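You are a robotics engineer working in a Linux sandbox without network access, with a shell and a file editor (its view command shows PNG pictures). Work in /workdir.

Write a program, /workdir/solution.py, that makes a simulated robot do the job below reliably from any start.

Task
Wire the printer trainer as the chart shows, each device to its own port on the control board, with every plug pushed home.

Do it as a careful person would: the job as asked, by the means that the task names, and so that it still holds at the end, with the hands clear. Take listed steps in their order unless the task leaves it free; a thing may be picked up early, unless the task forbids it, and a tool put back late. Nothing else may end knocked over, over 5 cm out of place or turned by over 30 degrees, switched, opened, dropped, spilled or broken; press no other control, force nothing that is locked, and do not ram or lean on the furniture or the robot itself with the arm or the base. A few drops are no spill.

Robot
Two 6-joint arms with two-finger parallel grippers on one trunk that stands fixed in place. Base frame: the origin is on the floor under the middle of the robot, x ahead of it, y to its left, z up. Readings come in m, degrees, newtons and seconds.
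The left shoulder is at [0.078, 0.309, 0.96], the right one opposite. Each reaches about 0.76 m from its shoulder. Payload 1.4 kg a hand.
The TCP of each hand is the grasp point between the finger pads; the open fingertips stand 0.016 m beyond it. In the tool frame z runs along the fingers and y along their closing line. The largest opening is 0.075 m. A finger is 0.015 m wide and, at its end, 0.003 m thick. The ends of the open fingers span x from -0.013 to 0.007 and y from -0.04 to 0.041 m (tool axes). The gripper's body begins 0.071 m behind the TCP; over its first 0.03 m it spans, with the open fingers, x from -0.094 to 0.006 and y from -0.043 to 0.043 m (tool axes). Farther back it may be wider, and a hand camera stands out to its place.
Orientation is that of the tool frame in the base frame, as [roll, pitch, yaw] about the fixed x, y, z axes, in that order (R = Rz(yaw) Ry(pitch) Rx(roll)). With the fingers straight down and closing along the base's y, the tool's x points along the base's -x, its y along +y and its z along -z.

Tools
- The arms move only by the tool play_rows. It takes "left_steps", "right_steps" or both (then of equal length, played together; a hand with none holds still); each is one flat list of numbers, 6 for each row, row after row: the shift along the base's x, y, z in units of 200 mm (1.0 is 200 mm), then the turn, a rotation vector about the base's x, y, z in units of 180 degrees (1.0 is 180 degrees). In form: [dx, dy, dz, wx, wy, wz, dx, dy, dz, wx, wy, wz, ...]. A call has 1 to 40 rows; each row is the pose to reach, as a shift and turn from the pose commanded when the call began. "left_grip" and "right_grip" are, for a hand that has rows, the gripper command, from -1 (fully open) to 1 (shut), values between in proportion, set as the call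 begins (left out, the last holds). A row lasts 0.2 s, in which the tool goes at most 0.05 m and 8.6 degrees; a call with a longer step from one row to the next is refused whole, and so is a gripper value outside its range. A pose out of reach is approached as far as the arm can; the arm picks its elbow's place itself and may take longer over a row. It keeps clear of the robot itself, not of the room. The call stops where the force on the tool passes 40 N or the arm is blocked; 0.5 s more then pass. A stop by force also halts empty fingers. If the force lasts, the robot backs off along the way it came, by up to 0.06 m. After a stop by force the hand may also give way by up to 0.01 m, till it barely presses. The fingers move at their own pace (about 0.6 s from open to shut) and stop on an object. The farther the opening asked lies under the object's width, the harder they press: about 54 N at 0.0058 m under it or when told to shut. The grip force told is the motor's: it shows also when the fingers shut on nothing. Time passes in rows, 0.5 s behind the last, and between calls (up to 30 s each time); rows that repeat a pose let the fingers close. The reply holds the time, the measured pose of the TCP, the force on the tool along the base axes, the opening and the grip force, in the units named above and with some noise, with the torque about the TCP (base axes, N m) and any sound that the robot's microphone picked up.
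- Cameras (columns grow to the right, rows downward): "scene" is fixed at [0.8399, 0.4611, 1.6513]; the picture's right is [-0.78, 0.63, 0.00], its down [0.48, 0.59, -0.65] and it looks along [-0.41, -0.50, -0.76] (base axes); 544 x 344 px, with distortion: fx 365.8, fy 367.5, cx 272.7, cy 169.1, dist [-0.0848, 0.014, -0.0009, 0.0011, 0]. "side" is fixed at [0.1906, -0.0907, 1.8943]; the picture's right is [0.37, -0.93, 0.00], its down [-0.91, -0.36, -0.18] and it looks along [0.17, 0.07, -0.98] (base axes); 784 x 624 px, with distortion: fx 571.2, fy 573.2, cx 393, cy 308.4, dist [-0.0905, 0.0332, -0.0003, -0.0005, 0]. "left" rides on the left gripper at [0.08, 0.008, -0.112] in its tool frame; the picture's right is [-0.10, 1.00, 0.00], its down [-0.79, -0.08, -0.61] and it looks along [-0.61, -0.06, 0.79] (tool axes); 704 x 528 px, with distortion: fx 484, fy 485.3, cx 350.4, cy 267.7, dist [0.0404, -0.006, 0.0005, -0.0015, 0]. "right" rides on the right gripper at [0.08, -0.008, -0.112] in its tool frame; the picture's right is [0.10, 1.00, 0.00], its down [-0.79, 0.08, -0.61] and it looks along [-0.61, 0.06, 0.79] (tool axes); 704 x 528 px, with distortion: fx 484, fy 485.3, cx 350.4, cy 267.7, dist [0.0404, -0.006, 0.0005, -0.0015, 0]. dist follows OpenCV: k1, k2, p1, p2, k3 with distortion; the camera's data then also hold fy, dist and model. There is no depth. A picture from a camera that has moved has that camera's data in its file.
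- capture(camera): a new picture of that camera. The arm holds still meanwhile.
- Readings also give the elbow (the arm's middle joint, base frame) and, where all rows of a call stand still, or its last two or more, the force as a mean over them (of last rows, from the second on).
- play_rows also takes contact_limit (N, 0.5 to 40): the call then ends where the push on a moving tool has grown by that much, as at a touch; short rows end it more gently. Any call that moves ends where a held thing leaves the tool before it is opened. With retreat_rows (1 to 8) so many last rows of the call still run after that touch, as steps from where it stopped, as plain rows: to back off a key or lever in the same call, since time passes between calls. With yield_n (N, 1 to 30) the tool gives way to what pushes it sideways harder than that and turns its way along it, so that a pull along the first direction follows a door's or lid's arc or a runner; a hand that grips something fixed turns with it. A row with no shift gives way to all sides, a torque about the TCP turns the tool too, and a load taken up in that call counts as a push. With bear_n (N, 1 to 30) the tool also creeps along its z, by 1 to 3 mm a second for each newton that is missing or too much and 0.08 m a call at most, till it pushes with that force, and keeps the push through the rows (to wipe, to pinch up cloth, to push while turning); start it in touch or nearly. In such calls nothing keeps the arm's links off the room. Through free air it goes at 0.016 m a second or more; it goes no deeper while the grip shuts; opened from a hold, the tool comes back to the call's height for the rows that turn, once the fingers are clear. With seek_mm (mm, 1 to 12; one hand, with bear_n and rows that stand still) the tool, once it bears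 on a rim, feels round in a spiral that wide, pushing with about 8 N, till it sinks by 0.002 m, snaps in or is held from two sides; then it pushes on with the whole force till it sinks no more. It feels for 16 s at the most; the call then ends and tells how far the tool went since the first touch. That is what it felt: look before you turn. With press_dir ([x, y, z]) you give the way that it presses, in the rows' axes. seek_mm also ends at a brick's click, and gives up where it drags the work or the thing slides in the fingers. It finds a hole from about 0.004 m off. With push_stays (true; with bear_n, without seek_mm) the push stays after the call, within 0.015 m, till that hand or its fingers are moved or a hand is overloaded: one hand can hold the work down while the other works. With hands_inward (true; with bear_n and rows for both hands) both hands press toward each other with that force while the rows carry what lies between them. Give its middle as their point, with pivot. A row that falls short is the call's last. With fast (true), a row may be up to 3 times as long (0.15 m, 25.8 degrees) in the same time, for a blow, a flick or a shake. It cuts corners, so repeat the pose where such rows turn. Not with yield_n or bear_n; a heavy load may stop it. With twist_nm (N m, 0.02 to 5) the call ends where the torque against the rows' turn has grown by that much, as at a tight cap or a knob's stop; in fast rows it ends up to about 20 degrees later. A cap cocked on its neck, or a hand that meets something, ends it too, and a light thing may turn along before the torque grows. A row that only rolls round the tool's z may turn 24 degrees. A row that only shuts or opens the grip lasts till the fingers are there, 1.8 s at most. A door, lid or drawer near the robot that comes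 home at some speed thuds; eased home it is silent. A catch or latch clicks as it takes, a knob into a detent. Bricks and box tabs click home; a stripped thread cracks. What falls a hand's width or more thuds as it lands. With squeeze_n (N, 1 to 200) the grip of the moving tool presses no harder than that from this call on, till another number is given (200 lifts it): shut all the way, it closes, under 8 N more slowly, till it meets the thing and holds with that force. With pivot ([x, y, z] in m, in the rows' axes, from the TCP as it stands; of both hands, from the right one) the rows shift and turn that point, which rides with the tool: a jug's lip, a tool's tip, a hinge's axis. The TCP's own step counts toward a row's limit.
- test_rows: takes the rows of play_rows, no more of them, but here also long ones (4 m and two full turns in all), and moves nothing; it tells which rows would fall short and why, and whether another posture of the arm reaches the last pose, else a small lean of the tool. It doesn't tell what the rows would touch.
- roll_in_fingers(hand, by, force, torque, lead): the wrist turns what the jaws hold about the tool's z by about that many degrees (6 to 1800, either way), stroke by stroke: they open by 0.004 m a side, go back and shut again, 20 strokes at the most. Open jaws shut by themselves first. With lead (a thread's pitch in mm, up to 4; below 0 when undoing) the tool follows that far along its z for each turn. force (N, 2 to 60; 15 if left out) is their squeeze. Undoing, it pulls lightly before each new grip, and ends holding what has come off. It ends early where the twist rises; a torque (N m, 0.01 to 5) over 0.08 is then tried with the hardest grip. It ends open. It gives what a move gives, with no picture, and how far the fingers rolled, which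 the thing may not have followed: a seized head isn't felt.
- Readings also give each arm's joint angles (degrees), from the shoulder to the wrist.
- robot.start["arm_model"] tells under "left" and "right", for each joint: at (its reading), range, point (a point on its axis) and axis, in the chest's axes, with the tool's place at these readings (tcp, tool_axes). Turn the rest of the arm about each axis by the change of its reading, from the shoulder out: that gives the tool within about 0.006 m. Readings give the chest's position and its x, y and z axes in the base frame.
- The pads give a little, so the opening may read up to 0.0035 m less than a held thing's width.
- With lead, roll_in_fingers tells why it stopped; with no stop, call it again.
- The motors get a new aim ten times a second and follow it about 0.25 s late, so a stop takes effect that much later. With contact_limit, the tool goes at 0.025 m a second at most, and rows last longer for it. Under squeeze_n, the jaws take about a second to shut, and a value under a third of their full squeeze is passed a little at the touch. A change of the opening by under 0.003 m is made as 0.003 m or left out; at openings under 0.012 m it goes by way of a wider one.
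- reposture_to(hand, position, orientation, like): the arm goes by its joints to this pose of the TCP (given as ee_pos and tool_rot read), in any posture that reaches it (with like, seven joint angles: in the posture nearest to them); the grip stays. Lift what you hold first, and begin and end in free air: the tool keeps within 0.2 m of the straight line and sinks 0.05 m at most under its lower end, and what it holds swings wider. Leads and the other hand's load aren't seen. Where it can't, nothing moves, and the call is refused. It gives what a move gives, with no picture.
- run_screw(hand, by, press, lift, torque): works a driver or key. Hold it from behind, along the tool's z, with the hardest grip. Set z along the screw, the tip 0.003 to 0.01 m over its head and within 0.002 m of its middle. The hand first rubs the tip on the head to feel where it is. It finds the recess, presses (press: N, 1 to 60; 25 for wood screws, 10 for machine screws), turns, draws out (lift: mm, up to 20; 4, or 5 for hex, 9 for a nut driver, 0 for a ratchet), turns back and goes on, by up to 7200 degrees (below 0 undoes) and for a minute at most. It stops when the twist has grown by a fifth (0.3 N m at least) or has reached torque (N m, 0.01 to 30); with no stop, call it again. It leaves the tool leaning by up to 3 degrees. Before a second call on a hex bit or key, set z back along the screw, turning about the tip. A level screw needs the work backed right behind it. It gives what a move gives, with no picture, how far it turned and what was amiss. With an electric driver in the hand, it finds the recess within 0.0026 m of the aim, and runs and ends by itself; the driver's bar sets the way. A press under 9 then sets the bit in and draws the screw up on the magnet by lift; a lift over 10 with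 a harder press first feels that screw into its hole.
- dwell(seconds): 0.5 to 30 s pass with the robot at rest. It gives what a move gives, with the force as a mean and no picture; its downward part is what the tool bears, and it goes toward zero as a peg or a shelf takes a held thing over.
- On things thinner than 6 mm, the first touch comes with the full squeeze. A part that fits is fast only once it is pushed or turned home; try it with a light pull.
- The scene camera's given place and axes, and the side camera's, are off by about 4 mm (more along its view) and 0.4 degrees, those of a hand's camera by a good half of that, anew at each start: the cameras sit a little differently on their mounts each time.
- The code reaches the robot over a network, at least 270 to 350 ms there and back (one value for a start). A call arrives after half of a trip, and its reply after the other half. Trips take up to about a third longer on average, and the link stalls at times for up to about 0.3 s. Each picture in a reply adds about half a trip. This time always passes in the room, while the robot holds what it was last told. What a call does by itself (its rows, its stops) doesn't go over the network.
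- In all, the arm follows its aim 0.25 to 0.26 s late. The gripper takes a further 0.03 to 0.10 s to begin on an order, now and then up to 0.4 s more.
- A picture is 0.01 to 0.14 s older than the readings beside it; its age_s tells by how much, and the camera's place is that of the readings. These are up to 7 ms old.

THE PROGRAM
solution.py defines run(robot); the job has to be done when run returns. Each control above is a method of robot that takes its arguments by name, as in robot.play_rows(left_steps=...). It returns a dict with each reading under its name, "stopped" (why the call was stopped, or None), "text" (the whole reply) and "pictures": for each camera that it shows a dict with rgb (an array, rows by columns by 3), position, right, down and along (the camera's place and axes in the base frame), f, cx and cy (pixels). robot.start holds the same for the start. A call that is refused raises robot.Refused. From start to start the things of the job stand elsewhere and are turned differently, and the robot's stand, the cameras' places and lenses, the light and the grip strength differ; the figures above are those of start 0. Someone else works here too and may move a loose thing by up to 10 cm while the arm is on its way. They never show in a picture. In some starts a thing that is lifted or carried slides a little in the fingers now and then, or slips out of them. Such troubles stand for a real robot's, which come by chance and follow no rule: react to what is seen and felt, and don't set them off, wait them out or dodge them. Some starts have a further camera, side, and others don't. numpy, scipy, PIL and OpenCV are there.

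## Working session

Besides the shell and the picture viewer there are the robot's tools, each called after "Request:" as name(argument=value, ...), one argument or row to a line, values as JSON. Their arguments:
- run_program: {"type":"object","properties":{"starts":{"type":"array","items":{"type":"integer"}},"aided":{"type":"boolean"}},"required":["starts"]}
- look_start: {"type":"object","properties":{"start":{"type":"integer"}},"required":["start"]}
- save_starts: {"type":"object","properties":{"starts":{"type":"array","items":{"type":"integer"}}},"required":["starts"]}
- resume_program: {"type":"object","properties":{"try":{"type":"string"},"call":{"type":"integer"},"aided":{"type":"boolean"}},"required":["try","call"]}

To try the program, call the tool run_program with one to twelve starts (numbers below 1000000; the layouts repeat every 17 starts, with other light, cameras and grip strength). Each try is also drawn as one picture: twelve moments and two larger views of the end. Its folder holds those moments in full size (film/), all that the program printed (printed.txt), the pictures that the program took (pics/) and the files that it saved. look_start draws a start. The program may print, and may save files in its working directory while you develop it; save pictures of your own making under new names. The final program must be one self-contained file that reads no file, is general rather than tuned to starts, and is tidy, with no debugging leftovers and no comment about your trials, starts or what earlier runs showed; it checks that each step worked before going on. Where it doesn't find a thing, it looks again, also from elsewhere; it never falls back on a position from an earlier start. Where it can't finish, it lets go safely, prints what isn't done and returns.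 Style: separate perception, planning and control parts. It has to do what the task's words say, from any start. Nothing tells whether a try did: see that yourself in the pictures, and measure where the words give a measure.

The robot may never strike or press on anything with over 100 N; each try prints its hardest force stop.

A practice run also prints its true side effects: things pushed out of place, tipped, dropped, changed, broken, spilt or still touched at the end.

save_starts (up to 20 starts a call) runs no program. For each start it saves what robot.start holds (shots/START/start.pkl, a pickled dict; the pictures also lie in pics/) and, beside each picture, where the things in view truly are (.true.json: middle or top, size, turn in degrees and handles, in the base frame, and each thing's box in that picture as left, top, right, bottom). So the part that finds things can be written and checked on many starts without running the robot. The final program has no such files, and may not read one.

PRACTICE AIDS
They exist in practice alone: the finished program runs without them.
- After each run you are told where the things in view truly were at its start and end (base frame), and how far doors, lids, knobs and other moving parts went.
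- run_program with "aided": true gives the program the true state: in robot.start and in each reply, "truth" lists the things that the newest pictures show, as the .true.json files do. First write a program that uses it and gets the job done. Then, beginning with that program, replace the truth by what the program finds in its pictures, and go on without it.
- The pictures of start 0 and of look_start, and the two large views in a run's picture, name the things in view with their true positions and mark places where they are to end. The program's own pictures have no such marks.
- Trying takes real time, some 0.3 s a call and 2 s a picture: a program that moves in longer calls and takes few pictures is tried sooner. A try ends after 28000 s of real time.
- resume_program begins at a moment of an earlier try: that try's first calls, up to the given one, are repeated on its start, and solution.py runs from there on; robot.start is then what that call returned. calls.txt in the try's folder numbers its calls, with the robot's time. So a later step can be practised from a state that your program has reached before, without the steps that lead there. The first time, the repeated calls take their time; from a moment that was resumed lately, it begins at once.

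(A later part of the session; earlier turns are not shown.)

```bash
cd /workdir; cat src/a_models.py
```

```text
"""Wires the printer trainer: every lead joins a device to its own port, as the chart shows.

Each plug is picked up as it lies, tipped in the fingers against an edge of the trainer until it
points along them, and pushed into its socket until it snaps.

Parts: models, perception, planning, control, task.  Lengths are in m, angles in rad.  Unless said
otherwise, poses are in the trainer's frame: origin on the table under the middle of its plate, x away
from the robot, y to the left, z up.
"""
import copy
import itertools
from dataclasses import dataclass

import cv2
import numpy as np
from numpy.linalg import inv, norm
from scipy.spatial.distance import cdist
from scipy.spatial.transform import Rotation

MM, DEG = 1e-3, np.pi / 180
UP = np.array([0.0, 0.0, 1.0])


class Setback(Exception):
    """A step did not come off as planned."""


# ======================================================================================== MODELS
# ---------------------------------------------------------------------------------------- geometry

def rotation(vector):
    """Rotation matrices of rotation vectors (..., 3)."""
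    vector = np.asarray(vector, float)
    return Rotation.from_rotvec(vector.reshape(-1, 3)).as_matrix().reshape(vector.shape + (3,))


def about(axis, angle):
    """Rotation matrices about the axis 0, 1 or 2."""
    return rotation(np.asarray(angle, float)[..., None] * np.eye(3)[axis])


def pose(place=(0, 0, 0), turn=np.eye(3)):
    place, turn = np.asarray(place, float), np.asarray(turn, float)
    out = np.zeros(np.broadcast_shapes(place.shape[:-1], turn.shape[:-2]) + (4, 4))
    out[..., :3, :3], out[..., :3, 3], out[..., 3, 3] = turn, place, 1
    return out


def carry(frame, points):
    """Points (n, 3) of the frames (..., 4, 4) in the outer frame: (..., n, 3)."""
    return np.asarray(points) @ np.swapaxes(frame[..., :3, :3], -1, -2) + frame[..., None, :3, 3]


def shifted(frame, by):
    return pose(frame[..., :3, 3] + by, frame[..., :3, :3])


def nudged(frame, step):
    """The frame shifted by step[:3] and turned about its own origin by step[3:]."""
    return pose(frame[..., :3, 3] + step[..., :3], rotation(step[..., 3:]) @ frame[..., :3, :3])


def offset(frame, start):
    """The step that nudges start to frame."""
    turn = frame[..., :3, :3] @ np.swapaxes(start[..., :3, :3], -1, -2)
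    vector = Rotation.from_matrix(turn.reshape(-1, 3, 3)).as_rotvec().reshape(turn.shape[:-1])
    return np.concatenate([frame[..., :3, 3] - start[..., :3, 3], vector], -1)


def unit(vector):
    return vector / (norm(vector, axis=-1, keepdims=True) + 1e-12)


def squared_up(matrix):
    left, _, right = np.linalg.svd(matrix)
    return left @ right


def grid(*axes):
    """All combinations of the given values, one a row."""
    return np.stack(np.meshgrid(*axes, indexing='ij'), -1).reshape(-1, len(axes)).astype(float)


def corners(low, high):
    return grid(*zip(low, high))


def within(points, box, margin=0.0):
    """Whether points are over a box, at least the margin from its sides."""
    return ((points[..., :2] > box[0, :2] + margin) & (points[..., :2] < box[1, :2] - margin)).all(-1)


def level(direction):
    """Level unit vectors toward these directions."""
    return np.stack([np.cos(direction), np.sin(direction), 0 * direction], -1)


def bearing(vector):
    return np.arctan2(vector[..., 1], vector[..., 0])


def ramp(value, zero, one):
    return np.clip((value - zero) / (one - zero), 0, 1)


# ---------------------------------------------------------------------------------------- trainer

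TABLE_HEIGHT = 0.74
TABLE = np.array([[-220, -570, -30], [420, 570, 0]]) * MM
PLATE = np.array([[-135, -200, 0], [135, 200, 12]]) * MM
BOARD = np.array([[-125.1, -150, 12], [-35.05, 150, 22.1]]) * MM
PORTS = ['X', 'Y', 'Z', 'E', 'STOP', 'FAN', 'HEAT']
DEVICES = ['Z MOTOR', 'FAN', 'X MOTOR', 'EXTRUDER', 'HEATER', 'Y MOTOR', 'END STOP']
CHART = [('X', 'X MOTOR', 'black'), ('Y', 'Y MOTOR', 'black'), ('Z', 'Z MOTOR', 'black'),
         ('E', 'EXTRUDER', 'black'), ('STOP', 'END STOP', 'yellow'), ('FAN', 'FAN', 'blue'),
         ('HEAT', 'HEATER', 'red')]
WIDER = {'black': 4.05 * MM, 'yellow': 0, 'blue': 0, 'red': 0}  # four pins against two


@dataclass(eq=False)
class Socket:
    name: str
    colour: str
    mouth: np.ndarray
    filled: bool = False

    def hole(self):
        return np.array([4.25 * MM + WIDER[self.colour] / 2, 3.15 * MM])

    def shell(self):
        return np.array([8.85 * MM + WIDER[self.colour] / 2, 8.1 * MM])


def make_connections():
    """The (port, device socket) pair of each line of the chart."""
    return [(Socket('port ' + port, colour, np.array([-56.1, 120 - 40 * PORTS.index(port), 34.75]) * MM),
             Socket(device, colour, np.array([22.95, 165 - 55 * DEVICES.index(device), 28.8]) * MM))
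            for port, device, colour in CHART]


def fixtures(sockets):
    """The trainer's solid parts: (box, the colour of lead that it could be taken for)."""
    def part(near, far, y, half, top, colour=None):
        return np.array([[near, y - half, 12], [far, y + half, top]]) * MM, colour

    parts = [(PLATE, None), (BOARD, None)]
    for socket in sockets:
        (x, y, top), (long, short) = socket.mouth / MM, socket.shell() / MM
        parts.append(part(x - long, x + long, y, short, top))
        if socket.name.startswith('port'):
            parts.append(part(-108, -92, y, 8, 31 if socket.colour == 'black' else 25, 'black'))
        elif socket.colour == 'black':
            parts += [part(60, 102.5, y, 21, 47, 'black'), part(75, 87, y, 6, 62)]
        else:
            parts += {'blue': [part(61, 102, y, 20, 23, 'black')], 'red': [part(61, 90, y, 15, 34, 'black')],
                      'yellow': [part(61, 86, y, 16, 14, 'red'), part(71, 83, y, 12, 26, 'black')]}[socket.colour]
    return parts


# ---------------------------------------------------------------------------------------- leads
# A plug's frame lies in the front face of its body: z along the nose, y along its width.

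NOSE_LENGTH, BODY_LENGTH, BOOT_LENGTH, PLUG_THICKNESS = 8 * MM, 20 * MM, 7 * MM, 12 * MM
CABLE_LENGTH, CABLE_RADIUS = 0.33, 2 * MM
BOOT_BOX = np.array([[-3, -3, -27], [3, 3, -20]]) * MM
COLOURS = list(WIDER)


def plug_width(colour):
    return 13 * MM + WIDER[colour]


def body_box(colour):
    half = np.array([PLUG_THICKNESS, plug_width(colour)]) / 2
    return np.array([[*-half, -BODY_LENGTH], [*half, 0]])


def nose_box(colour):
    half = np.array([6 * MM, 8 * MM + WIDER[colour]]) / 2
    return np.array([[*-half, 0], [*half, NOSE_LENGTH]])


def plug_turn(direction, dip=0.0, roll=0.0):
    """Axes of a plug whose nose points toward the direction, and down by the dip."""
    return about(2, direction) @ about(1, np.pi / 2 + np.asarray(dip)) @ about(2, np.pi + np.asarray(roll))


def plug_middle(frame):
    return frame[..., :3, 3] - frame[..., :3, 2] * BODY_LENGTH / 2


def plug_tail(frame):
    return frame[..., :3, 3] - frame[..., :3, 2] * (BODY_LENGTH + BOOT_LENGTH)


def seated(socket, heading=np.pi / 2):
    """Pose of a plug that is home; it fits at headings of plus and minus a right angle."""
    return pose(socket.mouth, hand_turn(heading, 0.0))


# ---------------------------------------------------------------------------------------- chart
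# The chart is a tent card.  Its frame lies in the middle of its lower edge: y to the left, z up the face.

CHART_SIZE, CHART_SLOPE = np.array([420, 300]) * MM, 60 * DEG
CHART_BARS, CHART_BAR_ENDS = {'red': 30 * MM, 'blue': 63 * MM, 'yellow': 96 * MM}, np.array([-65, 117]) * MM
BEHIND_TRAINER = np.array([[170, -330, 0], [450, 300, 270]]) * MM  # kept out of until the chart is found


def chart_frame(place):
    """Frames for places (..., 3): x, y and yaw."""
    return pose(place * [1, 1, 0], about(2, place[..., 2]) @ about(1, np.pi / 2 - CHART_SLOPE))


def chart_slices(frame, count=20):
    """Level slices through the tent, each given by its corners."""
    half, length = CHART_SIZE[0] / 2 + 8 * MM, CHART_SIZE[1]
    back = unit(frame[:3, 2] * [1, 1, 0]) * length * np.cos(CHART_SLOPE)
    steps = np.linspace(0, length, count + 1)
    faces = [carry(frame, grid([0], [-half, half], steps[i:i + 2])) for i in range(count)]
    return [np.r_[face, face + back] for face in faces]


# ---------------------------------------------------------------------------------------- scene

@dataclass(eq=False)
class Plug:
    """A loose plug as last seen."""
    colour: str
    frame: np.ndarray
    quality: float = 0.0

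    def middle(self):
        return plug_middle(self.frame)

    def solid(self):
        return carry(self.frame, np.r_[corners(*body_box(self.colour)), corners(*nose_box(self.colour))])


@dataclass
class Hold:
    """A plug in the fingers: the middle of its body in the tool frame, and its angle from the fingers.

    The angle is positive with the nose toward the camera's side.
    """
    colour: str
    middle: np.ndarray
    angle: float
    sideways: bool = False  # held by its wide faces

    def middles(self, steps):
        return SWIVEL + about(1, steps[..., 3]) @ (self.middle - SWIVEL) + steps[..., :3]

    def frame(self, steps=np.zeros(4)):
        """The plug's pose in the tool frame, after it has slid by steps[:3] and swivelled by steps[3]."""
        turn = about(1, self.angle + steps[..., 3]) @ about(2, self.sideways * np.pi / 2)
        return pose(self.middles(steps), turn) @ pose([0, 0, BODY_LENGTH / 2])

    def moved(self, step):
        return Hold(self.colour, self.middles(step), self.angle + step[3], self.sideways)

    def turned(self, angle):
        return self.moved(np.array([0, 0, 0, angle - self.angle]))

    def tip(self):
        return carry(self.frame(), [[0, 0, NOSE_LENGTH]])[0]

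    def width(self):
        return PLUG_THICKNESS if self.sideways else plug_width(self.colour)


class Scene:
    """What is known of the table."""

    def __init__(self):
        self.connections = make_connections()
        self.sockets = [socket for pair in self.connections for socket in pair]
        self.chart = None
        self.loose = []

    def solids(self):
        """What stands on the trainer: (corners, the colour of lead that it could be taken for)."""
        solids = [(corners(*box), colour) for box, colour in fixtures(self.sockets)]
        for socket in self.sockets:
            if socket.filled:
                solids += [(carry(seated(socket), corners(*body_box(socket.colour))), socket.colour),
                           (carry(seated(socket), corners(*BOOT_BOX)), 'black')]
        return solids

    def relief(self, plugs=()):
        chart = [corners(*BEHIND_TRAINER)] if self.chart is None else chart_slices(self.chart)
        return Relief([solid for solid, _ in self.solids()] + chart + [plug.solid() for plug in plugs])


class Relief:
    """Heights over the table, as a map."""
    STEP, LOW, SHAPE = 2 * MM, np.array([-0.5, -0.8]), (500, 800)

    def __init__(self, solids):
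        self.map = np.zeros(self.SHAPE, np.float32)
        for solid in sorted(solids, key=lambda points: points[:, 2].max()):
            cells = np.round((solid[:, :2] - self.LOW) / self.STEP).astype(np.int32)
            cv2.fillConvexPoly(self.map, cv2.convexHull(np.ascontiguousarray(cells[:, ::-1])), float(solid[:, 2].max()))
        self.widened = {0: self.map}

    def clearance(self, points, margin=0):
        """How far points are above whatever lies within the margin around them."""
        cells = round(margin / self.STEP)
        if cells not in self.widened:
            self.widened[cells] = cv2.dilate(self.map, cv2.getStructuringElement(cv2.MORPH_ELLIPSE, (2 * cells + 1,) * 2))
        index = np.clip((points[..., :2] - self.LOW) / self.STEP + 0.5, 0, np.array(self.SHAPE) - 1).astype(int)
        return points[..., 2] - self.widened[cells][index[..., 0], index[..., 1]]


# ---------------------------------------------------------------------------------------- robot

JOINTS = [0, 1, 3, 4, 5, 6]
FINGERS_DOWN = np.diag([-1.0, 1.0, -1.0])
# Sections of a finger: tool z, its thickness there, and the tool x of its sloping edge.
FINGER = np.array([[16, 3, -9], [0, 5.5, -22], [-14, 9, -35], [-48, 23, -70], [-71, 25, -94]]) * MM
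FINGER_EDGE = 6 * MM
PINCH = np.array([-2, 0, 9]) * MM  # middle of the finger pads' ends
SWIVEL = np.array([-8, 0, 7]) * MM  # a lightly held plug turns about this point


def hand_turn(heading, lean, roll=0.0):
    """Tool axes with the camera looking toward the heading; a positive lean raises the camera's side."""
    return about(2, heading) @ about(0, roll) @ FINGERS_DOWN @ about(1, lean)


def finger_sections(gap, side):
    """Corners (sections, 4, 3) of one finger in the tool frame."""
    return np.array([[[x, side * (gap / 2 + y), z] for x in (FINGER_EDGE, back) for y in (0, thick)]
                     for z, thick, back in FINGER])


class Kinematics:
    """Closed-form kinematics of one arm in the base frame, for arrays of postures (..., 6)."""

    def __init__(self, start, hand):
        model = start['arm_model'][hand]
        points, axes = np.array(model['point'])[JOINTS], np.array(model['axis'])[JOINTS]
        tool_axes = np.array(model['tool_axes'])
        across = unit(np.cross(points[3] - points[2], points[1] - points[2]))
        # The two arms count some joints the opposite way; postures here count alike for both.
        self.signs = np.sign((axes * [UP, across, across, across, np.cross(across, tool_axes[2]),
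                                      tool_axes[2]]).sum(1))
        at = self.posture(model['at'])
        self.limits = np.sort([self.posture(ends) for ends in np.array(model['range']).T], 0)
        chest = pose(start['chest position'], squared_up(np.array(start['chest axes']).T))
        self.base = chest @ pose(points[0])
        wrist = points[4] + axes[4] * ((points[5] - points[4]) @ axes[4])
        flat = (np.array([*points[1:4], wrist]) - points[0]) @ about(2, at[0])
        flat = flat[:, 0] + 1j * flat[:, 2]
        self.shoulder = flat[0]
        self.links = np.diff(flat) * np.exp(1j * np.cumsum(at[1:4]))
        self.tool = tool_axes @ (model['tcp'] - wrist)

    def posture(self, readings):
        middle = np.array([0, 0, 0, 0, np.pi / 2, 0])
        return middle + self.signs * (np.radians(readings)[JOINTS] - middle)

    def readings(self, q):
        middle = np.array([0, 0, 0, 0, np.pi / 2, 0])
        return np.insert(np.degrees(middle + self.signs * (q - middle)), 2, 0)

    def skeleton(self, q):
        """Shoulder, elbow, end of the forearm and wrist: (..., 4, 3)."""
        steps = self.links * np.exp(-1j * np.cumsum(q[..., 1:4], -1))
        flat = self.shoulder + np.concatenate([0 * steps[..., :1], np.cumsum(steps, -1)], -1)
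        points = np.stack([flat.real * np.cos(q[..., :1]), flat.real * np.sin(q[..., :1]), flat.imag], -1)
        return points @ self.base[:3, :3].T + self.base[:3, 3]

    def forward(self, q):
        turn = (self.base[:3, :3] @ about(2, q[..., 0]) @ about(1, q[..., 1:4].sum(-1) - np.pi)
                @ about(0, np.pi / 2 - q[..., 4]) @ about(2, -q[..., 5]) @ FINGERS_DOWN)
        return pose(self.skeleton(q)[..., 3, :] + turn @ self.tool, turn)

    def inverse(self, tool):
        """Postures for tool poses; NaN where the arm is too short.  Joint limits are not looked at."""
        tool = inv(self.base) @ tool
        wrist = tool[..., :3, 3] - tool[..., :3, :3] @ self.tool
        swing = np.arctan2(wrist[..., 1], wrist[..., 0])
        m = about(2, -swing) @ tool[..., :3, :3] @ FINGERS_DOWN
        pitch = np.pi + np.arctan2(m[..., 0, 2], m[..., 2, 2])
        span = (norm(wrist[..., :2], axis=-1) + 1j * wrist[..., 2] - self.shoulder
                - self.links[2] * np.exp(-1j * pitch))
        upper, fore = self.links[:2]
        cosine = (abs(span) ** 2 - abs(upper) ** 2 - abs(fore) ** 2) / (2 * abs(upper * fore))
        elbow = np.arccos(np.where(abs(cosine) < 1, cosine, np.nan)) + np.angle(fore / upper)
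        shoulder = np.angle(upper + fore * np.exp(-1j * elbow)) - np.angle(span)
        return np.stack([swing, shoulder, elbow, pitch - shoulder - elbow,
                         np.pi / 2 + np.arcsin(np.clip(m[..., 1, 2], -1, 1)),
                         -np.arctan2(m[..., 1, 0], m[..., 1, 1])], -1)

    def jacobian(self, q, point=(0, 0, 0)):
        """Motion (..., 6, joints) of a point of the tool frame."""
        frames = self.forward(q[..., None, :] + np.eye(7, 6, -1) * 1e-6) @ pose(point)
        return np.swapaxes(offset(frames[..., 1:, :, :], frames[..., :1, :, :]), -1, -2) / 1e-6

    def weight_torque(self, q):
        postures = q[..., None, :] + np.eye(7, 6, -1) * 1e-6
        heights = self.skeleton(postures)[..., 2]
        hand = (self.forward(postures) @ [-0.044, 0, -0.11, 1])[..., 2]
        energy = 9.81 * ((heights[..., 1:] + heights[..., :-1]) / 2 @ [1.47, 0.98, 0.47] + hand)
        return (energy[..., :1] - energy[..., 1:]) / 1e-6
```

```bash
cd /workdir; cat src/g_task.py
```

```text
# ========================================================================================== TASK

FREE_HEIGHT, CARRYING_HEIGHT = 0.16, 0.125
MOST_ROUNDS = 70


def bell(points, middle, width):
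    """A normal density over the table."""
    return np.exp(-0.5 * (norm((points - middle)[:, :2], axis=1) / width) ** 2) / width ** 2


def wiggle(pushes, across):
    """Forces that push down while they circle."""
    return np.outer(pushes, -UP) + across * level(np.arange(len(pushes)) * np.pi / 3)


class Job:
    """Wires the trainer, one plug a round, with one arm at a time."""

    def __init__(self, robot):
        self.robot, self.scene = robot, Scene()
        self.arms = [Arm(robot, hand) for hand in ('right', 'left')]
        self.arm = None  # the one at work
        self.hold = None  # what it holds
        self.sights = []  # the pictures of this round
        self.before = []  # the loose plugs as they lay when a lead was begun
        self.spent = []  # tool poses from which nothing came since the last plug went home
        self.phantoms = []  # places where a plug seemed to be and was not

    # ------------------------------------------------------------------------------------ getting about

    def relief(self, without=None):
        return self.scene.relief([plug for plug in self.scene.loose if plug is not without])

    def room(self):
        return Room(self.arm.calibration, self.relief())

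    def use(self, arm):
        if arm is not self.arm:
            self.park()
            self.arm = arm

    def park(self):
        """Draws the working arm back to its own side."""
        if self.arm is not None:
            side, room = 1 if self.arm.hand == 'left' else -1, self.room()
            postures = grid(side * np.arange(50, -21, -5), [-5], [85], [84], [90], [-20 * side]) * DEG
            free = (room.clearance(self.arm.calibration.tool(postures), FULL_OPENING) > 0) & room.arm_clear(postures)
            self.arm.travel(room.relief, postures[free.argmax()], FREE_HEIGHT, hold=0)
            self.arm = None

    def look(self):
        return self.arm.look(self.scene, self.hold)

    def view(self, spots, earlier, arms=None, facing=UP):
        """Takes the picture that tells most of these spots."""
        relief, plans = self.relief(), []
        for arm in arms or self.arms:
            posture, worth = plan_view(Room(arm.calibration, relief), arm.blank, spots, earlier, arm.q, facing)
            plans.append((worth * (1 if arm is self.arm else 0.6), arm, posture))
        worth, arm, posture = max(plans, key=lambda plan: plan[0])
        if worth == 0:
            raise Setback('no camera can be brought to bear')
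        self.use(arm)
        arm.travel(relief, posture, FREE_HEIGHT, opening=LOOKING_GAP, squeeze_n=200)
        return self.look()

    # ------------------------------------------------------------------------------------ finding things

    def locate_trainer(self):
        views = [View(picture) for picture in self.robot.start['pictures'].values()]
        for arm, inward in itertools.product(self.arms, (0.3, 0.7, 1.1)):
            if find_trainer(views) is None:
                home, side = arm.q, 1 if arm.hand == 'left' else -1
                arm.follow([np.array([-side * inward, 0, 1.3, 1.3, np.pi / 2, 0])])
                views.append(arm.capture())
                arm.follow([home])
        trainer = find_trainer(views)
        if trainer is None:
            raise Setback('the trainer was not found')
        for arm in self.arms:
            arm.calibration = Calibration(arm.kinematics, trainer, arm.mount)

    def calibrate(self, arm):
        """Looks at the trainer from several sides, so that the arm learns where it truly is."""
        spots, sights = np.array([socket.mouth + 8 * MM * UP for socket in self.scene.sockets]), []
        while arm.calibration.pictures < 4:
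            if len(sights) == 10:
                raise Setback(f'the {arm.hand} camera does not make out the trainer')
            sights.append(self.view(spots, sights, [arm]))
        return [sight for sight in sights if sight.view.registered][1:]

    def locate_chart(self):
        spots, sights = grid([0.19, 0.26], np.linspace(-0.2, 0.2, 9), [0.05]), []
        scene, known = self.scene, self.scene.chart
        for _ in range(4):
            sights.append(self.view(spots, sights, facing=-level(0.0)))
            scene.chart = find_chart(sights)
            if scene.chart is not None:
                return
            scene.chart = known

    def check_sockets(self, sights):
        """Notes which sockets hold a plug, looking again at those that the pictures leave in doubt."""
        for _ in range(6):
            empty = Scene()
            fresh = [Evidence(sight.view, sight.white, empty) for sight in sights]
            unseen = [socket for socket in self.scene.sockets if len(showing_best(fresh, socket.mouth + 10 * MM * UP)) < 2]
            if not unseen:
                break
            sights = sights + [self.view(np.array([socket.mouth + 30 * MM * UP for socket in unseen]), sights)]
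        for socket in self.scene.sockets:
            socket.quality = quality = seated_quality(socket, fresh)
            if quality is not None:
                socket.filled = quality > (0.2 if socket.filled else 0.5)

    def note_plugs(self, colour, places, relief):
        """Finds the loose plugs of a colour in this round's pictures, and forgets those that are gone."""
        open_sockets = sum(not socket.filled and socket.colour == colour for socket in self.scene.sockets)
        plugs = find_plugs(colour, self.sights, places, relief, open_sockets)
        for plug in plugs:
            plug.quality *= 0.5 ** sum(norm(plug.middle() - place) < 12 * MM for place in self.phantoms)

        def settled(old):
            return (any(norm(old.middle() - plug.middle()) < 12 * MM for plug in plugs)
                    or len(showing_best(self.sights, old.middle())) > 1 and norm(places - old.middle(), axis=1).min() < 8 * MM)

        self.scene.loose = [old for old in self.scene.loose if old.colour != colour or not settled(old)] + plugs
        return plugs

    def first_survey(self):
        relief = self.scene.relief()
        places = resting_places(relief, np.array([-0.22, -0.42]), np.array([0.24, 0.42]), 22 * MM)
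        for side in (1, -1):
            spots = grid(np.linspace(-0.17, 0.17, 12), side * np.linspace(0.22, 0.31, 4), [8 * MM])
            for _ in range(3):
                self.sights.append(self.view(spots, self.sights))
        for colour in COLOURS:
            self.note_plugs(colour, places, relief)

    def search(self, colour, sockets, anchor):
        """Looks round for plugs that may go into the sockets; with an anchor, for the other end of its lead."""
        relief, self.sights = self.scene.relief(), []
        places = resting_places(relief, *TABLE, 45 * MM)
        known = sorted((plug for plug in self.scene.loose if plug.colour == colour),
                       key=lambda plug: min(norm(plug.middle() - socket.mouth) for socket in ([anchor] if anchor else sockets)))
        known = [plug for plug in known if norm(plug.middle() - known[0].middle()) < 0.2]
        prior = 0.15 * bell(places, 0 * UP, 0.3) + sum(bell(places, plug.middle(), 0.03) / len(known) for plug in known)
        if anchor is not None:
            prior += 1.5 * bell(places, anchor.mouth, 0.11)
            near = norm(places - anchor.mouth, axis=1) < CABLE_LENGTH + 0.04
            places, prior = places[near], prior[near]
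        votes, focus = np.zeros(len(places)), None
        for count in range(1, 13):
            spots = focus.solid() + 6 * MM * UP if focus else draw_spots(places, prior * np.exp(np.clip(4 * votes, -3, 4)))
            self.sights.append(self.view(spots, self.sights))
            votes += blob_votes(self.sights[-1], colour, places)
            if count > 1:
                plugs = self.note_plugs(colour, places, relief)
                plugs = plugs if anchor is None else self.mates(anchor, plugs, relief, count)
                sure = [plug for plug in plugs if plug.quality > (1.3 if count < 8 else 0.8)
                        and len(showing_best(self.sights, plug.middle())) > 1]
                if sure:
                    return sure
                focus = plugs[0] if plugs and focus is None else None
        raise Setback(f'no loose {colour} plug was found')

    def mates(self, anchor, plugs, relief, views):
        """The plug that is the other end of the lead in the anchor socket, if it can be told yet."""
        loose = sum(not socket.filled and socket.colour == anchor.colour for socket in self.scene.sockets)
        if loose == 1 or not plugs:
            return plugs
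        odds = mate_odds(anchor, plugs, self.before, self.sights, relief)
        best, second = np.sort(np.r_[odds, -1])[:-3:-1]
        counted = sum(plug.colour == anchor.colour for plug in self.scene.loose) == loose
        return [plugs[odds.argmax()]] if best - second > 7 - 0.5 * views - 2 * counted and best > 0 else []

    # ------------------------------------------------------------------------------------ handling a plug

    def bias(self, tools):
        """Cost of trying again what has not worked."""
        return sum(1.5 * np.exp(-(norm(tools[:, :3, 3] - other[:3, 3], axis=1) / 0.025) ** 2
                                - (norm(tools[:, :3, :3] - other[:3, :3], axis=(1, 2)) / 0.6) ** 2) for other in self.spent)

    def choose_grasp(self, plugs, sockets, anchor):
        """The cheapest of the grasps that either arm could make: (arm, plug, grasp)."""
        relief = self.scene.relief()
        for colour in COLOURS:
            places = np.concatenate([resting_places(relief, plug.middle() - 0.06, plug.middle() + 0.06, 30 * MM) for plug in plugs])
            if colour != plugs[0].colour:
                self.note_plugs(colour, places, relief)
        options = []
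        for plug, arm in itertools.product(plugs, self.arms):
            course = Trail(plug.frame, plug.colour, self.sights, relief, 0.16).course()
            grasp = self.best_grasp(arm, plug, course, sockets, anchor, self.bias)
            if grasp is not None:
                options.append((grasp.cost + 0.3 * (arm is not self.arm), arm, plug, grasp))
        if not options:
            raise Setback('no hand can get at the plug')
        return min(options, key=lambda option: option[0])[1:]

    def best_grasp(self, arm, plug, course, sockets, anchor, bias):
        """A grasp by the plug's body or, failing that, by its cable's course."""
        room, rest = Room(arm.calibration, self.relief(plug)), [sight.without([plug]) for sight in self.sights]
        outlook, best = Outlook(room, plug, sockets, anchor), None
        for cable in (None, *cable_stretches(course)):
            grasp = plan_grasp(room, plug, course, outlook, lambda points: crowding(rest, points), bias, cable)
            if grasp is not None and (best is None or grasp.cost < best.cost):
                best = grasp
            if best is not None and best.cost < outlook.relaying + 3:
                break
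        return best

    def refind(self, plug, sight):
        """The plug in a picture from close by, where the hand may have pushed it by its cable."""
        seen = realign_plug(plug, sight)
        if seen.quality > 0.5:
            return seen
        relief, others = self.relief(plug), [other for other in self.scene.loose if other is not plug]
        places = resting_places(relief, plug.middle() - 0.05, plug.middle() + 0.05, 30 * MM)
        found = [other for other in find_plugs(plug.colour, [sight.without(others)], places, relief, 1)
                 if other.quality > seen.quality + 0.2]
        if not found and seen.quality < 0.2:
            self.phantoms.append(plug.middle())
            raise Setback('the plug is not where it was seen')
        return found[0] if found else seen

    def approach(self, plug, grasp, sockets, anchor):
        """Brings the open fingers just over a plug, following it if it shifts; gives the plug and its grasp."""
        arm, height = self.arm, 32 * MM
        arm.travel(self.relief(plug), shifted(grasp.tool, height * UP), FREE_HEIGHT, opening=grasp.opening)
        for _ in range(0 if grasp.by_cable else 6):
            arm.relax()
            seen, now = self.refind(plug, self.look()), arm.tool()
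            self.scene.loose[self.scene.loose.index(plug)] = seen
            plug, shift, turned = seen, seen.middle() - plug.middle(), not np.allclose(seen.frame[:3, :3], plug.frame[:3, :3])
            if turned or norm(shift) > 6 * MM:
                grasp = self.best_grasp(arm, plug, plug_tail(plug.frame)[None], sockets, anchor,
                                        lambda tools: 2 * norm(tools[:, :3, :3] - now[:3, :3], axis=(1, 2)))
                if grasp is None or norm(offset(grasp.tool, now)[3:]) > 50 * DEG:
                    raise Setback('the plug has turned away')
                height = 22 * MM
                arm.line(shifted(now, max(grasp.tool[2, 3] + height - now[2, 3], 0) * UP), hold=0, opening=grasp.opening)
            else:
                grasp.tool = shifted(grasp.tool, shift)
                if height < 10 * MM:
                    return plug, grasp
                height = 6 * MM
            arm.line(shifted(grasp.tool, height * UP), 6 * MM)
        if not grasp.by_cable:
            raise Setback('the plug keeps shifting')
        arm.line(shifted(grasp.tool, 6 * MM * UP), 6 * MM)
        return plug, grasp

    def take(self, plug, grasp):
        """Closes the fingers on a plug or its cable, and lifts it a little."""
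        arm, hold = self.arm, grasp.hold
        arm.lower(PINCH, carry(grasp.tool, [PINCH])[0], 1.3 * MM, 3)
        arm.relax()
        arm.jaws(0, 20, 6)
        widths = np.array([2 * CABLE_RADIUS] if grasp.by_cable else [plug_width(plug.colour), PLUG_THICKNESS]) - 0.45 * MM
        if abs(arm.gap - widths).min() > (2 if grasp.by_cable else 1) * MM:
            arm.jaws(grasp.opening)
            raise Setback('the fingers did not close on the plug')
        self.hold = Hold(plug.colour, hold.middle, hold.angle, abs(arm.gap - widths).argmin() == 1)
        self.scene.loose.remove(plug)
        arm.rise(0.035, opening=0, squeeze_n=200)
        if not grasp.by_cable:
            self.inspect(self.look(), 2 * MM, angle_spread=4 * DEG)

    def inspect(self, sight, depth_spread, contact=None, angle_spread=3 * DEG):
        """Sees how the plug sits in the fingers; contact(frames) is the gap to what it is known to touch."""
        hold, tool = self.hold, sight.view.tool
        if self.arm.gap < hold.width() - 4 * MM:
            raise Setback('the plug has slipped out')
        tip = carry(tool, [hold.tip()])[0]

        def doubt(frames):
            depth = (carry(frames, [[0, 0, NOSE_LENGTH]])[:, 0] - tip) @ unit(tip - sight.eye)
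            touch = 0 if contact is None else contact(frames) / (0.4 * MM if sight.view.registered else 1.5 * MM)
            return (depth / depth_spread) ** 2 + np.minimum(touch ** 2, 15)

        self.hold, quality = fit_hold(hold, sight, [3 * MM, 0.7 * MM, 3 * MM, angle_spread], doubt)
        self.quality = quality
        if quality < 0.2:
            self.hold = hold
            raise Setback('the plug does not sit well in the fingers')

    def pivot(self, sockets, anchor):
        """Tips the plug in the fingers by pushing its nose against an edge of the trainer."""
        arm, room, hold = self.arm, self.room(), self.hold
        start = arm.tool()[:3, 3]
        cost, socket, angle = plan_tipping(room, hold, sockets, start)
        more, wall = plan_pivot(room, hold, angle, start, socket, anchor, lambda points: crowding(self.sights, points), self.bias)
        if not np.isfinite(cost + more) or hold.angle > 105 * DEG:
            raise Setback('this hand cannot get the plug to its socket')
        way, stages = level(wall.heading), tipping_stages(hold, angle)
        before = shifted(wall.cornered(hold, *stages[0]), way * 6 * MM + 1.5 * MM * UP)
        arm.travel(room.relief, shifted(before, 7 * MM * UP), CARRYING_HEIGHT)
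        arm.relax()
        self.inspect(self.look(), 2 * MM)
        hold, stages = self.hold, tipping_stages(self.hold, angle)
        arm.lower(PINCH, carry(wall.cornered(hold, *stages[0]), [PINCH])[0] + way * 4 * MM + 1.5 * MM * UP, 3 * MM, 2)
        arm.jaws(0, 1, 4)
        self.hold = hold.turned(angle)
        try:
            self.swivel(wall, hold, stages)
        finally:
            arm.jaws(0)
        arm.press(arm.q, self.hold.tip(), np.outer([0, 0, 1, 2, 3, 3], -UP) + 1.7 * way)
        touching = self.look().view
        arm.play(arm.q)
        arm.line(shifted(arm.tool(), way * 8 * MM + 18 * MM * UP))
        sight, nose = self.look(), corners(*nose_box(hold.colour))
        back = touching.tool @ inv(sight.view.tool)
        self.inspect(sight, 8 * MM, lambda frames: carry(back @ frames, nose)[..., 2].min(1) - wall.foot[2], 12 * DEG)
        if self.hold.angle > max(hold.angle - 10 * DEG, STEEPEST_SEATING):
            self.spent.append(before)

    def swivel(self, wall, hold, stages):
        """Keeps the lightly held plug's nose pressed into the wall's corner while the hand swings round it."""
        arm, push, force = self.arm, -level(wall.heading), 1.8
        steps = [np.linspace(stages[0], stages[1], 4)] + np.array_split(np.linspace(stages[1], stages[2], 10)[1:], 3)
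        for step, tolerance in zip(steps, np.array([3.5, 5, 5, 1.8]) * MM):
            tools = wall.cornered(hold, *step.T)
            for _ in range(5):
                arm.shove(tools, hold.turned(step[-1, 0]).tip(), force * push)
                short = offset(tools[-1] @ pose(SWIVEL), arm.tool() @ pose(SWIVEL))[:3] @ push
                tools, force = tools[-1:], np.clip(force + np.clip(WRIST_RATE * short, -2, 0.8), 0.5, 6.5)
                if short < tolerance:
                    break

    def insert(self, sockets):
        """Tries to push the plug home; gives the socket that it went into, or None if it has to be tipped anew."""
        arm, room, missed, seat = self.arm, self.room(), [], None
        for attempt in range(7):
            if self.hold.angle > STEEPEST_SEATING + 4 * DEG * (attempt > 0):
                return None
            last, (cost, socket, seat) = seat, plan_seat(room, self.hold, sockets, arm.tool()[:3, 3], missed[2:])
            if not np.isfinite(cost):
                raise Setback('this hand cannot get the plug to its socket')
            over = shifted(Entry(self.hold, seat).landing, 5 * MM * UP)
            if last is None or not np.allclose(last, seat):
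                arm.travel(room.relief, shifted(over, 16 * MM * UP), CARRYING_HEIGHT, hold=0)
            else:
                arm.rise(max(over[2, 3] - arm.tool()[2, 3], 0) + 12 * MM, hold=0)
            arm.line(over, 5 * MM)
            arm.relax()
            self.inspect(self.look(), 0.7 * MM)
            if self.enter(socket, Entry(self.hold, seat)) and self.push_home(socket):
                return socket
            self.feel_depth(socket)
            missed.append(seat)
        raise Setback('the plug does not go in')

    def enter(self, socket, entry):
        """Sets the nose's corner into the mouth, draws it into the hole's corner and stands the plug up there."""
        arm = self.arm
        arm.lower(entry.corner, carry(entry.landing, [entry.corner])[0], 0.8 * MM, 3, 0.3 * DEG)
        arm.press(arm.q, entry.corner, np.outer([0, 0, 0, 1, 2, 3, 3.2], entry.way) - 3.5 * UP)
        off = (carry(arm.tool(), [entry.corner]) - carry(entry.tools[0], [entry.corner]))[0]
        if abs(off).max() > 7 * MM:
            return False
        tools = shifted(entry.tools[1:], off - np.outer(np.linspace(1, 3.5, 6), MM * UP))
        arm.shove(tools, entry.corner, np.outer(np.linspace(2.6, 1, 6), entry.way) - 5 * UP)
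        return abs(self.tip_from(socket)[:2]).max() < 4.5 * MM

    def tip_from(self, socket):
        return carry(self.arm.tool(), [self.hold.tip()])[0] - socket.mouth

    def push_home(self, socket):
        """Presses the plug down with a wiggle until it snaps; once more, after letting it settle in looser fingers."""
        arm, tip = self.arm, self.hold.tip()
        arm.hears('snap')
        for settle in (False, True):
            if settle:
                arm.play(arm.q, hold=2)
                arm.jaws(0, 1, 4)
                arm.press(arm.q, tip, wiggle([2] * 7, 2))
                arm.jaws(0)
            touching, sunk = arm.q, self.tip_from(socket)[2]
            arm.press(touching, tip, wiggle([5, 7, 8, 9, 10, 11, 12], 2))
            if abs(self.tip_from(socket)[:2]).max() > 5 * MM or self.tip_from(socket)[2] < sunk - 9 * MM:
                return False
            try:
                arm.press(touching, tip, wiggle([14, 16, 18, 20, 22, 24, 26, 28, 28], 2))
            except Setback:
                pass  # a stop on force is as good an end of the push as any
            if arm.hears('snap'):
                arm.play(arm.q)
                return True
            arm.press(touching, tip, np.outer([12, 3], -UP))
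            if self.tip_from(socket)[2] > sunk - 0.8 * MM and sunk > -1 * MM:
                return False
        return False

    def feel_depth(self, socket):
        """Where the nose has come to rest on the socket's rim, that tells how far the plug stands out of the fingers."""
        nose, off = corners(*nose_box(self.hold.colour)), self.tip_from(socket)
        if (abs(off[:2]) < socket.shell()).all() and abs(off[2]) < 8 * MM:
            self.inspect(self.look(), 2 * MM, lambda frames: carry(frames, nose)[..., 2].min(1) - socket.mouth[2], 5 * DEG)
        self.arm.play(self.arm.q)

    def let_go(self):
        width, self.hold = self.arm.gap, None
        self.arm.jaws(max(width + 8 * MM, 18 * MM))
        self.arm.rise(0.04, 10 * MM, hold=0)

    def lay_down(self, sockets, anchor):
        """Lays the held plug where it can be taken well next time."""
        arm, room, hold = self.arm, self.room(), self.hold
        start, rooms = arm.tool()[:3, 3], [Room(other.calibration, room.relief) for other in self.arms]
        aimed = pinched(hold.colour, 75 * DEG, hold.sideways)
        takers = [taker for taker in rooms if np.isfinite(plan_tipping(taker, aimed, sockets, start)[0])]
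        tool = plan_rest(room, hold, start, takers, sockets, anchor, lambda points: crowding(self.sights, points), self.bias)
        if tool is not None and arm.gap > 1.5 * MM:
            self.spent.append(tool)
            arm.travel(room.relief, shifted(tool, 2 * MM * UP), CARRYING_HEIGHT)
            arm.relax()
        self.scene.loose.append(Plug(hold.colour, arm.tool() @ hold.frame()))
        self.let_go()

    # ------------------------------------------------------------------------------------ the rounds

    def next_task(self):
        """The sockets that the next plug may go into, and the socket that holds its lead's other end, if any."""
        for pair in self.scene.connections:
            if pair[0].filled != pair[1].filled:
                empty, anchor = sorted(pair, key=lambda socket: socket.filled)
                return [empty], anchor
        empty = [socket for socket in self.scene.sockets if not socket.filled]
        return [socket for socket in empty if socket.colour == empty[0].colour], None

    def round(self, sockets, anchor):
        """Finds a plug, takes it, and pushes it home or else lays it down somewhere better."""
        if anchor is None and sockets[0].colour != 'black':
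            self.locate_chart()
        arm, plug, grasp = self.choose_grasp(self.search(sockets[0].colour, sockets, anchor), sockets, anchor)
        if anchor is None:
            self.before = [other for other in self.scene.loose if other.colour == plug.colour and other is not plug]
        self.use(arm)
        self.spent.append(grasp.tool)
        plug, grasp = self.approach(plug, grasp, sockets, anchor)
        try:
            self.take(plug, grasp)
            for _ in range(0 if grasp.by_cable or self.hold.angle < -15 * DEG else 4):
                socket = self.insert(sockets)
                if socket is not None:
                    socket.filled, self.spent, self.phantoms = True, [], []
                    self.let_go()
                    return
                self.pivot(sockets, anchor)
        finally:
            if self.hold is not None:
                self.lay_down(sockets, anchor)

    def work(self):
        self.locate_trainer()
        for arm in self.arms:
            self.sights += self.calibrate(arm)
        self.locate_chart()
        self.check_sockets(self.sights)
        self.first_survey()
        for _ in range(MOST_ROUNDS):
            try:
                if any([arm.hears('pop') for arm in self.arms]) or not self.next_task()[0]:
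                    self.check_sockets([])
                sockets, anchor = self.next_task()
                if not sockets:
                    return
                self.round(sockets, anchor)
            except Setback as setback:
                print(f'Trying again, as {setback}.')

    def finish(self):
        if self.hold is not None:
            self.let_go()
        self.park()


def run(robot):
    job = Job(robot)
    for step in (job.work, job.finish):
        try:
            step()
        except (Setback, robot.Refused) as setback:
            print(f'Stopped, as {setback}.')
    missing = [socket.name for socket in job.scene.sockets if not socket.filled]
    print('Not done: no plug in ' + ', '.join(missing) + '.' if missing else 'All plugs are home.')
```

```bash
cd /workdir; cat src/f_control.py; cat src/d_cables.py
```

```text
# ======================================================================================= CONTROL

STIFFNESS = np.array([80, 80, 80, 10, 10, 10.0])  # N m / rad
GEAR_SAG = np.array([0.05, 0.05, 0.03, 0.45, 0.45, 0.45]) * DEG  # per N m; the readings do not show it
FRICTION_LAG = np.array([0.35, 1.55, 0.9, 0.75, 0.95, 0.87]) * DEG
WRIST_LEVER, WRIST_RATE = 0.22, 190.0  # m from the fingertips; N / m there
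FULL_OPENING = 75 * MM


class Arm:
    """One arm, moved along joint paths with its friction and softness allowed for."""

    def __init__(self, robot, hand):
        self.robot, self.hand = robot, hand
        self.kinematics = Kinematics(robot.start, hand)
        self.heard = ''
        self.read(robot.start)
        self.command, self.adrift = self.q.copy(), True  # adrift: the robot's own command may differ from it
        self.lag = np.array([-FRICTION_LAG, FRICTION_LAG])
        self.blank = View(robot.start['pictures'][hand])
        self.mount = inv(self.kinematics.forward(self.q)) @ self.blank.pose
        self.blank.mask_hand(self.mount, LOOKING_GAP)
        self.calibration = None
        self.whites = []
        self.correction = np.zeros(6)

    def read(self, reply):
        turn = Rotation.from_euler('xyz', reply[self.hand + '_tool_rot'], degrees=True).as_matrix()
        joints = self.kinematics.posture(reply[self.hand + '_joint angles'])
        solved = self.kinematics.inverse(pose(reply[self.hand + '_ee_pos'], turn))
        self.q = (joints + solved) / 2 if abs(solved - joints).max() < 0.3 * DEG else joints
        self.gap = reply[self.hand + '_finger_gap']
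        self.force = np.array(reply[self.hand + '_ft_force'])
        self.heard += str(reply.get('heard', ''))

    def driven(self):
        return np.clip((self.command - self.q) / (0.6 * FRICTION_LAG), -1, 1)

    def sagged(self):
        """The joints' readings less what the gears give under the hand's push."""
        lead = self.command - self.q
        return self.q - GEAR_SAG * STIFFNESS * (lead - np.clip(lead, *self.lag))

    def tool(self):
        return nudged(self.calibration.tool(self.sagged(), self.driven()), self.correction)

    def posture(self, tool):
        q = self.calibration.posture(nudged(tool, -self.correction), margin=0)
        if np.isnan(q).any():
            raise Setback('a pose is out of reach')
        return q

    def capture(self):
        reply = self.robot.capture(camera=self.hand)
        self.heard += str(reply.get('heard', ''))
        view = View(reply['pictures'][self.hand])
        self.q = self.kinematics.inverse(view.pose @ inv(self.mount))
        return view

    def look(self, scene, hold=None):
        """Takes a picture, learns from it where the hand truly is, and gives its evidence."""
        view, mount = self.capture(), self.calibration.mount()
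        view.mask_hand(mount, self.gap)
        clear = view.clear
        if hold is not None:
            view.clear = clear & ~view.outline([Plug(hold.colour, hold.frame()).solid()], mount, 10)
        view.registered = self.calibration.update(view, self.sagged(), self.driven(), TrainerEdges(scene.sockets))
        view.clear, view.tool = clear, view.pose @ inv(self.calibration.mount())
        self.correction = offset(view.tool, self.calibration.tool(self.sagged(), self.driven()))
        white = plate_white(view) if view.registered else None
        if white is not None:
            self.whites.append(white)
        return Evidence(view, np.median(self.whites, 0) if self.whites else np.percentile(view.rgb, 95, (0, 1)), scene)

    def play(self, commands, opening=None, hold=0, **options):
        """Sends joint commands as rows."""
        low, high = self.kinematics.limits
        rows = [self.command]
        for goal in np.clip(np.reshape(commands, (-1, 6)), low + 0.3 * DEG, high - 0.3 * DEG):
            step = offset(*self.kinematics.forward(np.array([goal, rows[-1]])))
            count = 1 + int(max(norm(step[:3]) / 0.046, norm(step[3:]) / 0.14, abs(goal - rows[-1]).max() / 0.2))
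            rows += list(np.linspace(rows[-1], goal, count + 1)[1:])
        rows = np.array(rows[1:] + rows[-1:] * hold)
        if opening is not None:
            options[self.hand + '_grip'] = float(np.clip(1 - 2 * opening / FULL_OPENING, -1, 1))
        for part in np.array_split(rows, (len(rows) - 1) // 40 + 1):
            steps = offset(self.kinematics.forward(part), self.kinematics.forward(self.command))
            options[self.hand + '_steps'] = (steps / np.repeat([0.2, np.pi], 3)).ravel().tolist()
            reply = self.robot.play_rows(**options)
            self.read(reply)
            self.command = part[-1]
            if reply['stopped'] or any('out of reach' in key for key in reply):
                self.command, self.adrift = self.q.copy(), True
                raise Setback(f'the {self.hand} arm was stopped')

    def with_lag(self, path):
        """Commands that lead each joint by its friction, and the way each joint ends up moving."""
        commands, at, way = [], self.q, np.zeros(6)
        for q in path:
            moves = abs(q - at) > 0.12 * DEG
            way, at = np.where(moves, np.sign(q - at), way), np.where(moves, q, at)
            commands.append(at + np.where(way > 0, self.lag[1], self.lag[0]) * abs(way))
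        return np.array(commands), way

    def follow(self, path, hold=2, **options):
        """Moves along joint postures through free air, and notes the lag that each joint showed."""
        start = self.q
        commands, way = self.with_lag(path)
        self.play(commands, hold=hold, **options)
        if self.adrift:
            return self.restate()
        lag = self.command - self.q
        for j in np.flatnonzero((hold > 0) & (way != 0) & (abs(self.q - start) > 0.4 * DEG)):
            self.lag[int(way[j] > 0), j] = way[j] * np.clip(way[j] * lag[j], 0.4 * FRICTION_LAG[j], 1.8 * FRICTION_LAG[j])

    def restate(self):
        """Gives the robot the command as a pose, where rows only ever tell changes."""
        tool = self.kinematics.forward(self.command)
        try:
            self.read(self.robot.reposture_to(
                hand=self.hand, position=tool[:3, 3].tolist(), like=self.kinematics.readings(self.command).tolist(),
                orientation=Rotation.from_matrix(tool[:3, :3]).as_euler('xyz', degrees=True).tolist()))
            self.adrift = False
        except self.robot.Refused:
            pass  # it is tried again after the next move

    def travel(self, relief, goal, height, **options):
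        """Moves over everything to a posture or a tool pose."""
        self.correction = np.zeros(6)
        goal = goal if goal.ndim == 1 else self.posture(goal)
        self.follow(plan_path(Room(self.calibration, relief), self.q, goal, height, self.gap), **options)

    def line(self, goal, step=8 * MM, **options):
        """Moves the tool straight to a pose, by this much a row."""
        start = self.tool()
        change = offset(goal, start)
        count = 1 + int(max(norm(change[:3]) / step, norm(change[3:]) / (6 * step)))
        self.follow(self.posture(nudged(start, np.outer(np.arange(1, count + 1) / count, change))), **options)

    def rise(self, by, step=8 * MM, **options):
        """Lifts the hand straight up, however it has to tilt for that."""
        count = 1 + int(by / step)
        start = (self.kinematics.forward(self.q) @ pose(PINCH))[:3, 3]
        places = start + np.outer(np.arange(1, count + 1) / count, by * UP)
        self.follow(bent(self.kinematics, np.tile(self.q, (count, 1)), places), **options)

    def relax(self):
        """Takes the lead out of the command, so that no joint creeps on."""
        self.play(self.q + 0.3 * np.clip(self.command - self.q, -FRICTION_LAG, FRICTION_LAG))

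    def landing(self, point, place):
        """Turns of the shoulder and the two wrist joints that bring a point of the tool to a place."""
        q = self.q.copy()
        for _ in range(3):
            at = carry(nudged(self.calibration.tool(q, self.driven()), self.correction), [point])[0]
            q[[1, 3, 4]] += np.linalg.solve(self.kinematics.jacobian(q, point)[:3, [1, 3, 4]], place - at)
        return q - self.q

    def line_up(self, point, place, tolerance, tries):
        """Trims the wrist until a dip of the shoulder alone lands a point of the tool on a place.

        The big joints stick and jump by millimetres; the wrist's short levers make finer steps.
        """
        for _ in range(tries):
            change = self.landing(point, place) * [0, 0, 0, 1, 1, 0]
            change *= abs(change) * WRIST_LEVER > tolerance
            if not change.any():
                break
            way, goal = np.sign(change), self.q + change
            lead = np.where(way > 0, self.lag[1], self.lag[0]) * abs(way)
            rest = np.where(way != 0, goal + 0.4 * lead, self.command)
            self.play([np.where(way != 0, goal + lead, rest)] * 4 + [rest])
            for j in np.flatnonzero(way):
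                self.lag[int(way[j] > 0), j] += 0.6 * np.clip(goal[j] - self.q[j], -0.3 * DEG, 0.3 * DEG)

    def lower(self, point, place, tolerance, tries, beyond=0.0):
        """Brings a point of the tool exactly down on a place a few millimetres below it."""
        self.line_up(point, place, tolerance, tries)
        dip = self.landing(point, place)[1] + beyond
        if dip > 0:
            command = self.command.copy()
            command[1] = self.q[1] + dip + self.lag[1, 1]
            self.play(np.linspace(self.command, command, 4)[1:], hold=2)

    def leads(self, q, point, forces):
        """How far the command must lead postures for a point of the tool to push with these forces."""
        forces = np.asarray(forces) @ self.calibration.place()[:3, :3].T
        return (forces[..., None, :] @ self.kinematics.jacobian(q, point)[..., :3, :])[..., 0, :] * (1 / STIFFNESS + GEAR_SAG)

    def shove(self, tools, point, forces):
        """Moves through tool poses while a point of the tool pushes with a force, or one for each."""
        postures, sag = self.posture(tools), self.q - self.sagged()
        self.play(self.with_lag(postures + sag)[0] - sag + self.leads(postures, point, forces), hold=2)

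    def jaws(self, opening, squeeze=200, hold=3):
        self.play([], opening=opening, hold=hold, squeeze_n=squeeze)

    def press(self, q, point, forces):
        """Makes a point of the tool push with one force after the other, from where it was at posture q."""
        self.play(q + self.leads(q, point, forces) + np.eye(6)[1] * self.lag[1, 1], hold=1)

    def hears(self, sound):
        """Whether the sound has been heard since it was last asked for."""
        heard, self.heard = sound in self.heard, self.heard.replace(sound, '')
        return heard


# ---------------------------------------------------------------------------------------- cables

class Trail:
    """The likely courses of a cable from a plug's tail, followed step by step through the pictures."""
    STEP = 8 * MM

    def __init__(self, frame, colour, sights, relief, length, width=300):
        generator = np.random.default_rng(0)
        self.points, self.ways = [plug_tail(frame)[None]], [-frame[None, :3, 2]]
        self.scores, self.parents = [np.zeros(1)], [np.zeros(1, int)]
        for _ in range(round(length / self.STEP)):
            parents = np.resize(np.arange(len(self.points[-1])), 14 * width)
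            bends = generator.normal(0, 0.22, (len(parents), 3))
            before = self.ways[-1][parents]
            ways = unit(before + np.cross(bends, before))
            both = self.points[-1][parents, None] + ways[:, None] * [[self.STEP / 2], [self.STEP]]
            votes = np.array([sight.read(sight.layer(colour, 2.0), sight.local(both))[..., 0].mean(1) for sight in sights])
            height = relief.clearance(both[:, 1])
            scores = (self.scores[-1][parents] + (0.25 * votes + 0.5 * np.minimum(votes, 0)).sum(0)
                      - 3 * (1 - (ways * before).sum(1)) - ramp(height, 0, -6 * MM) - 0.04 * ramp(height, 4 * MM, 10 * MM))
            order = np.argsort(-scores)
            cells = np.c_[np.round(both[order, 1] / (3 * MM)), np.round(ways[order] * 2)] @ 512.0 ** np.arange(6)
            kept = order[np.sort(np.unique(cells, return_index=True)[1])[:width]]
            for history, new in zip((self.points, self.ways, self.scores, self.parents), (both[:, 1], ways, scores, parents)):
                history.append(new[kept])

    def course(self, step=-1, index=0):
        points = []
        for i in range(step % len(self.points), -1, -1):
            points.append(self.points[i][index])
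            index = self.parents[i][index]
        return np.array(points[::-1])

    def joined(self, other):
        """The best course of a lead's length that runs from this plug to the other: its score and points."""
        best, course, count = -np.inf, None, round(CABLE_LENGTH / self.STEP)
        for i in range(2, len(self.points), 3):
            for j in range(max(count - i - 3, 0), min(count - i + 4, len(other.points))):
                apart = cdist(self.points[i], other.points[j], 'sqeuclidean') / (5 * MM) ** 2
                scores = (self.scores[i][:, None] + other.scores[j] - apart - 4 * (1 + self.ways[i] @ other.ways[j].T)
                          - 0.5 * (i + j - count) ** 2)
                if scores.max() > best:
                    a, b = np.unravel_index(scores.argmax(), scores.shape)
                    best, course = scores.max(), np.r_[self.course(i, a), other.course(j, b)[-2::-1]]
        return best, course


def crowding(sights, points):
    """How surely a cable or plug is at each point (0 to 1): all the pictures that show the point must agree."""
    worst, count = np.ones(points.shape[:-1]), np.zeros(points.shape[:-1])
    for sight in sights:
        pixels = sight.view.project(points)
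        shown = sample(sight.view.clear, pixels) > 0.5
        worst = np.minimum(worst, np.where(shown, sample(sight.clutter(), pixels), 1))
        count += shown
    return worst * np.minimum(count, 2) ** 2 / 4


def mate_odds(socket, plugs, before, sights, relief):
    """Log odds of each loose plug being the other end of the lead in the socket.

    The cable should run from the socket to it and to no other plug, and it should have moved since before.
    """
    root = Trail(seated(socket), socket.colour, sights, relief, 0.25)
    trails = [Trail(plug.frame, plug.colour, sights, relief, 0.25) for plug in plugs]
    odds = []
    for plug, trail in zip(plugs, trails):
        link = root.joined(trail)[0]
        rival = max([trail.joined(other)[0] for other in trails if other is not trail], default=0)
        moved = min([norm(plug.solid().mean(0) - other.solid().mean(0)) for other in before], default=1)
        plug.why = (link, rival, moved)
        odds.append(0.5 * np.clip(link, -8, 14) - 0.3 * np.clip(rival, 0, 12) + 6 * ramp(moved, 4 * MM, 20 * MM))
    return np.array(odds)
```

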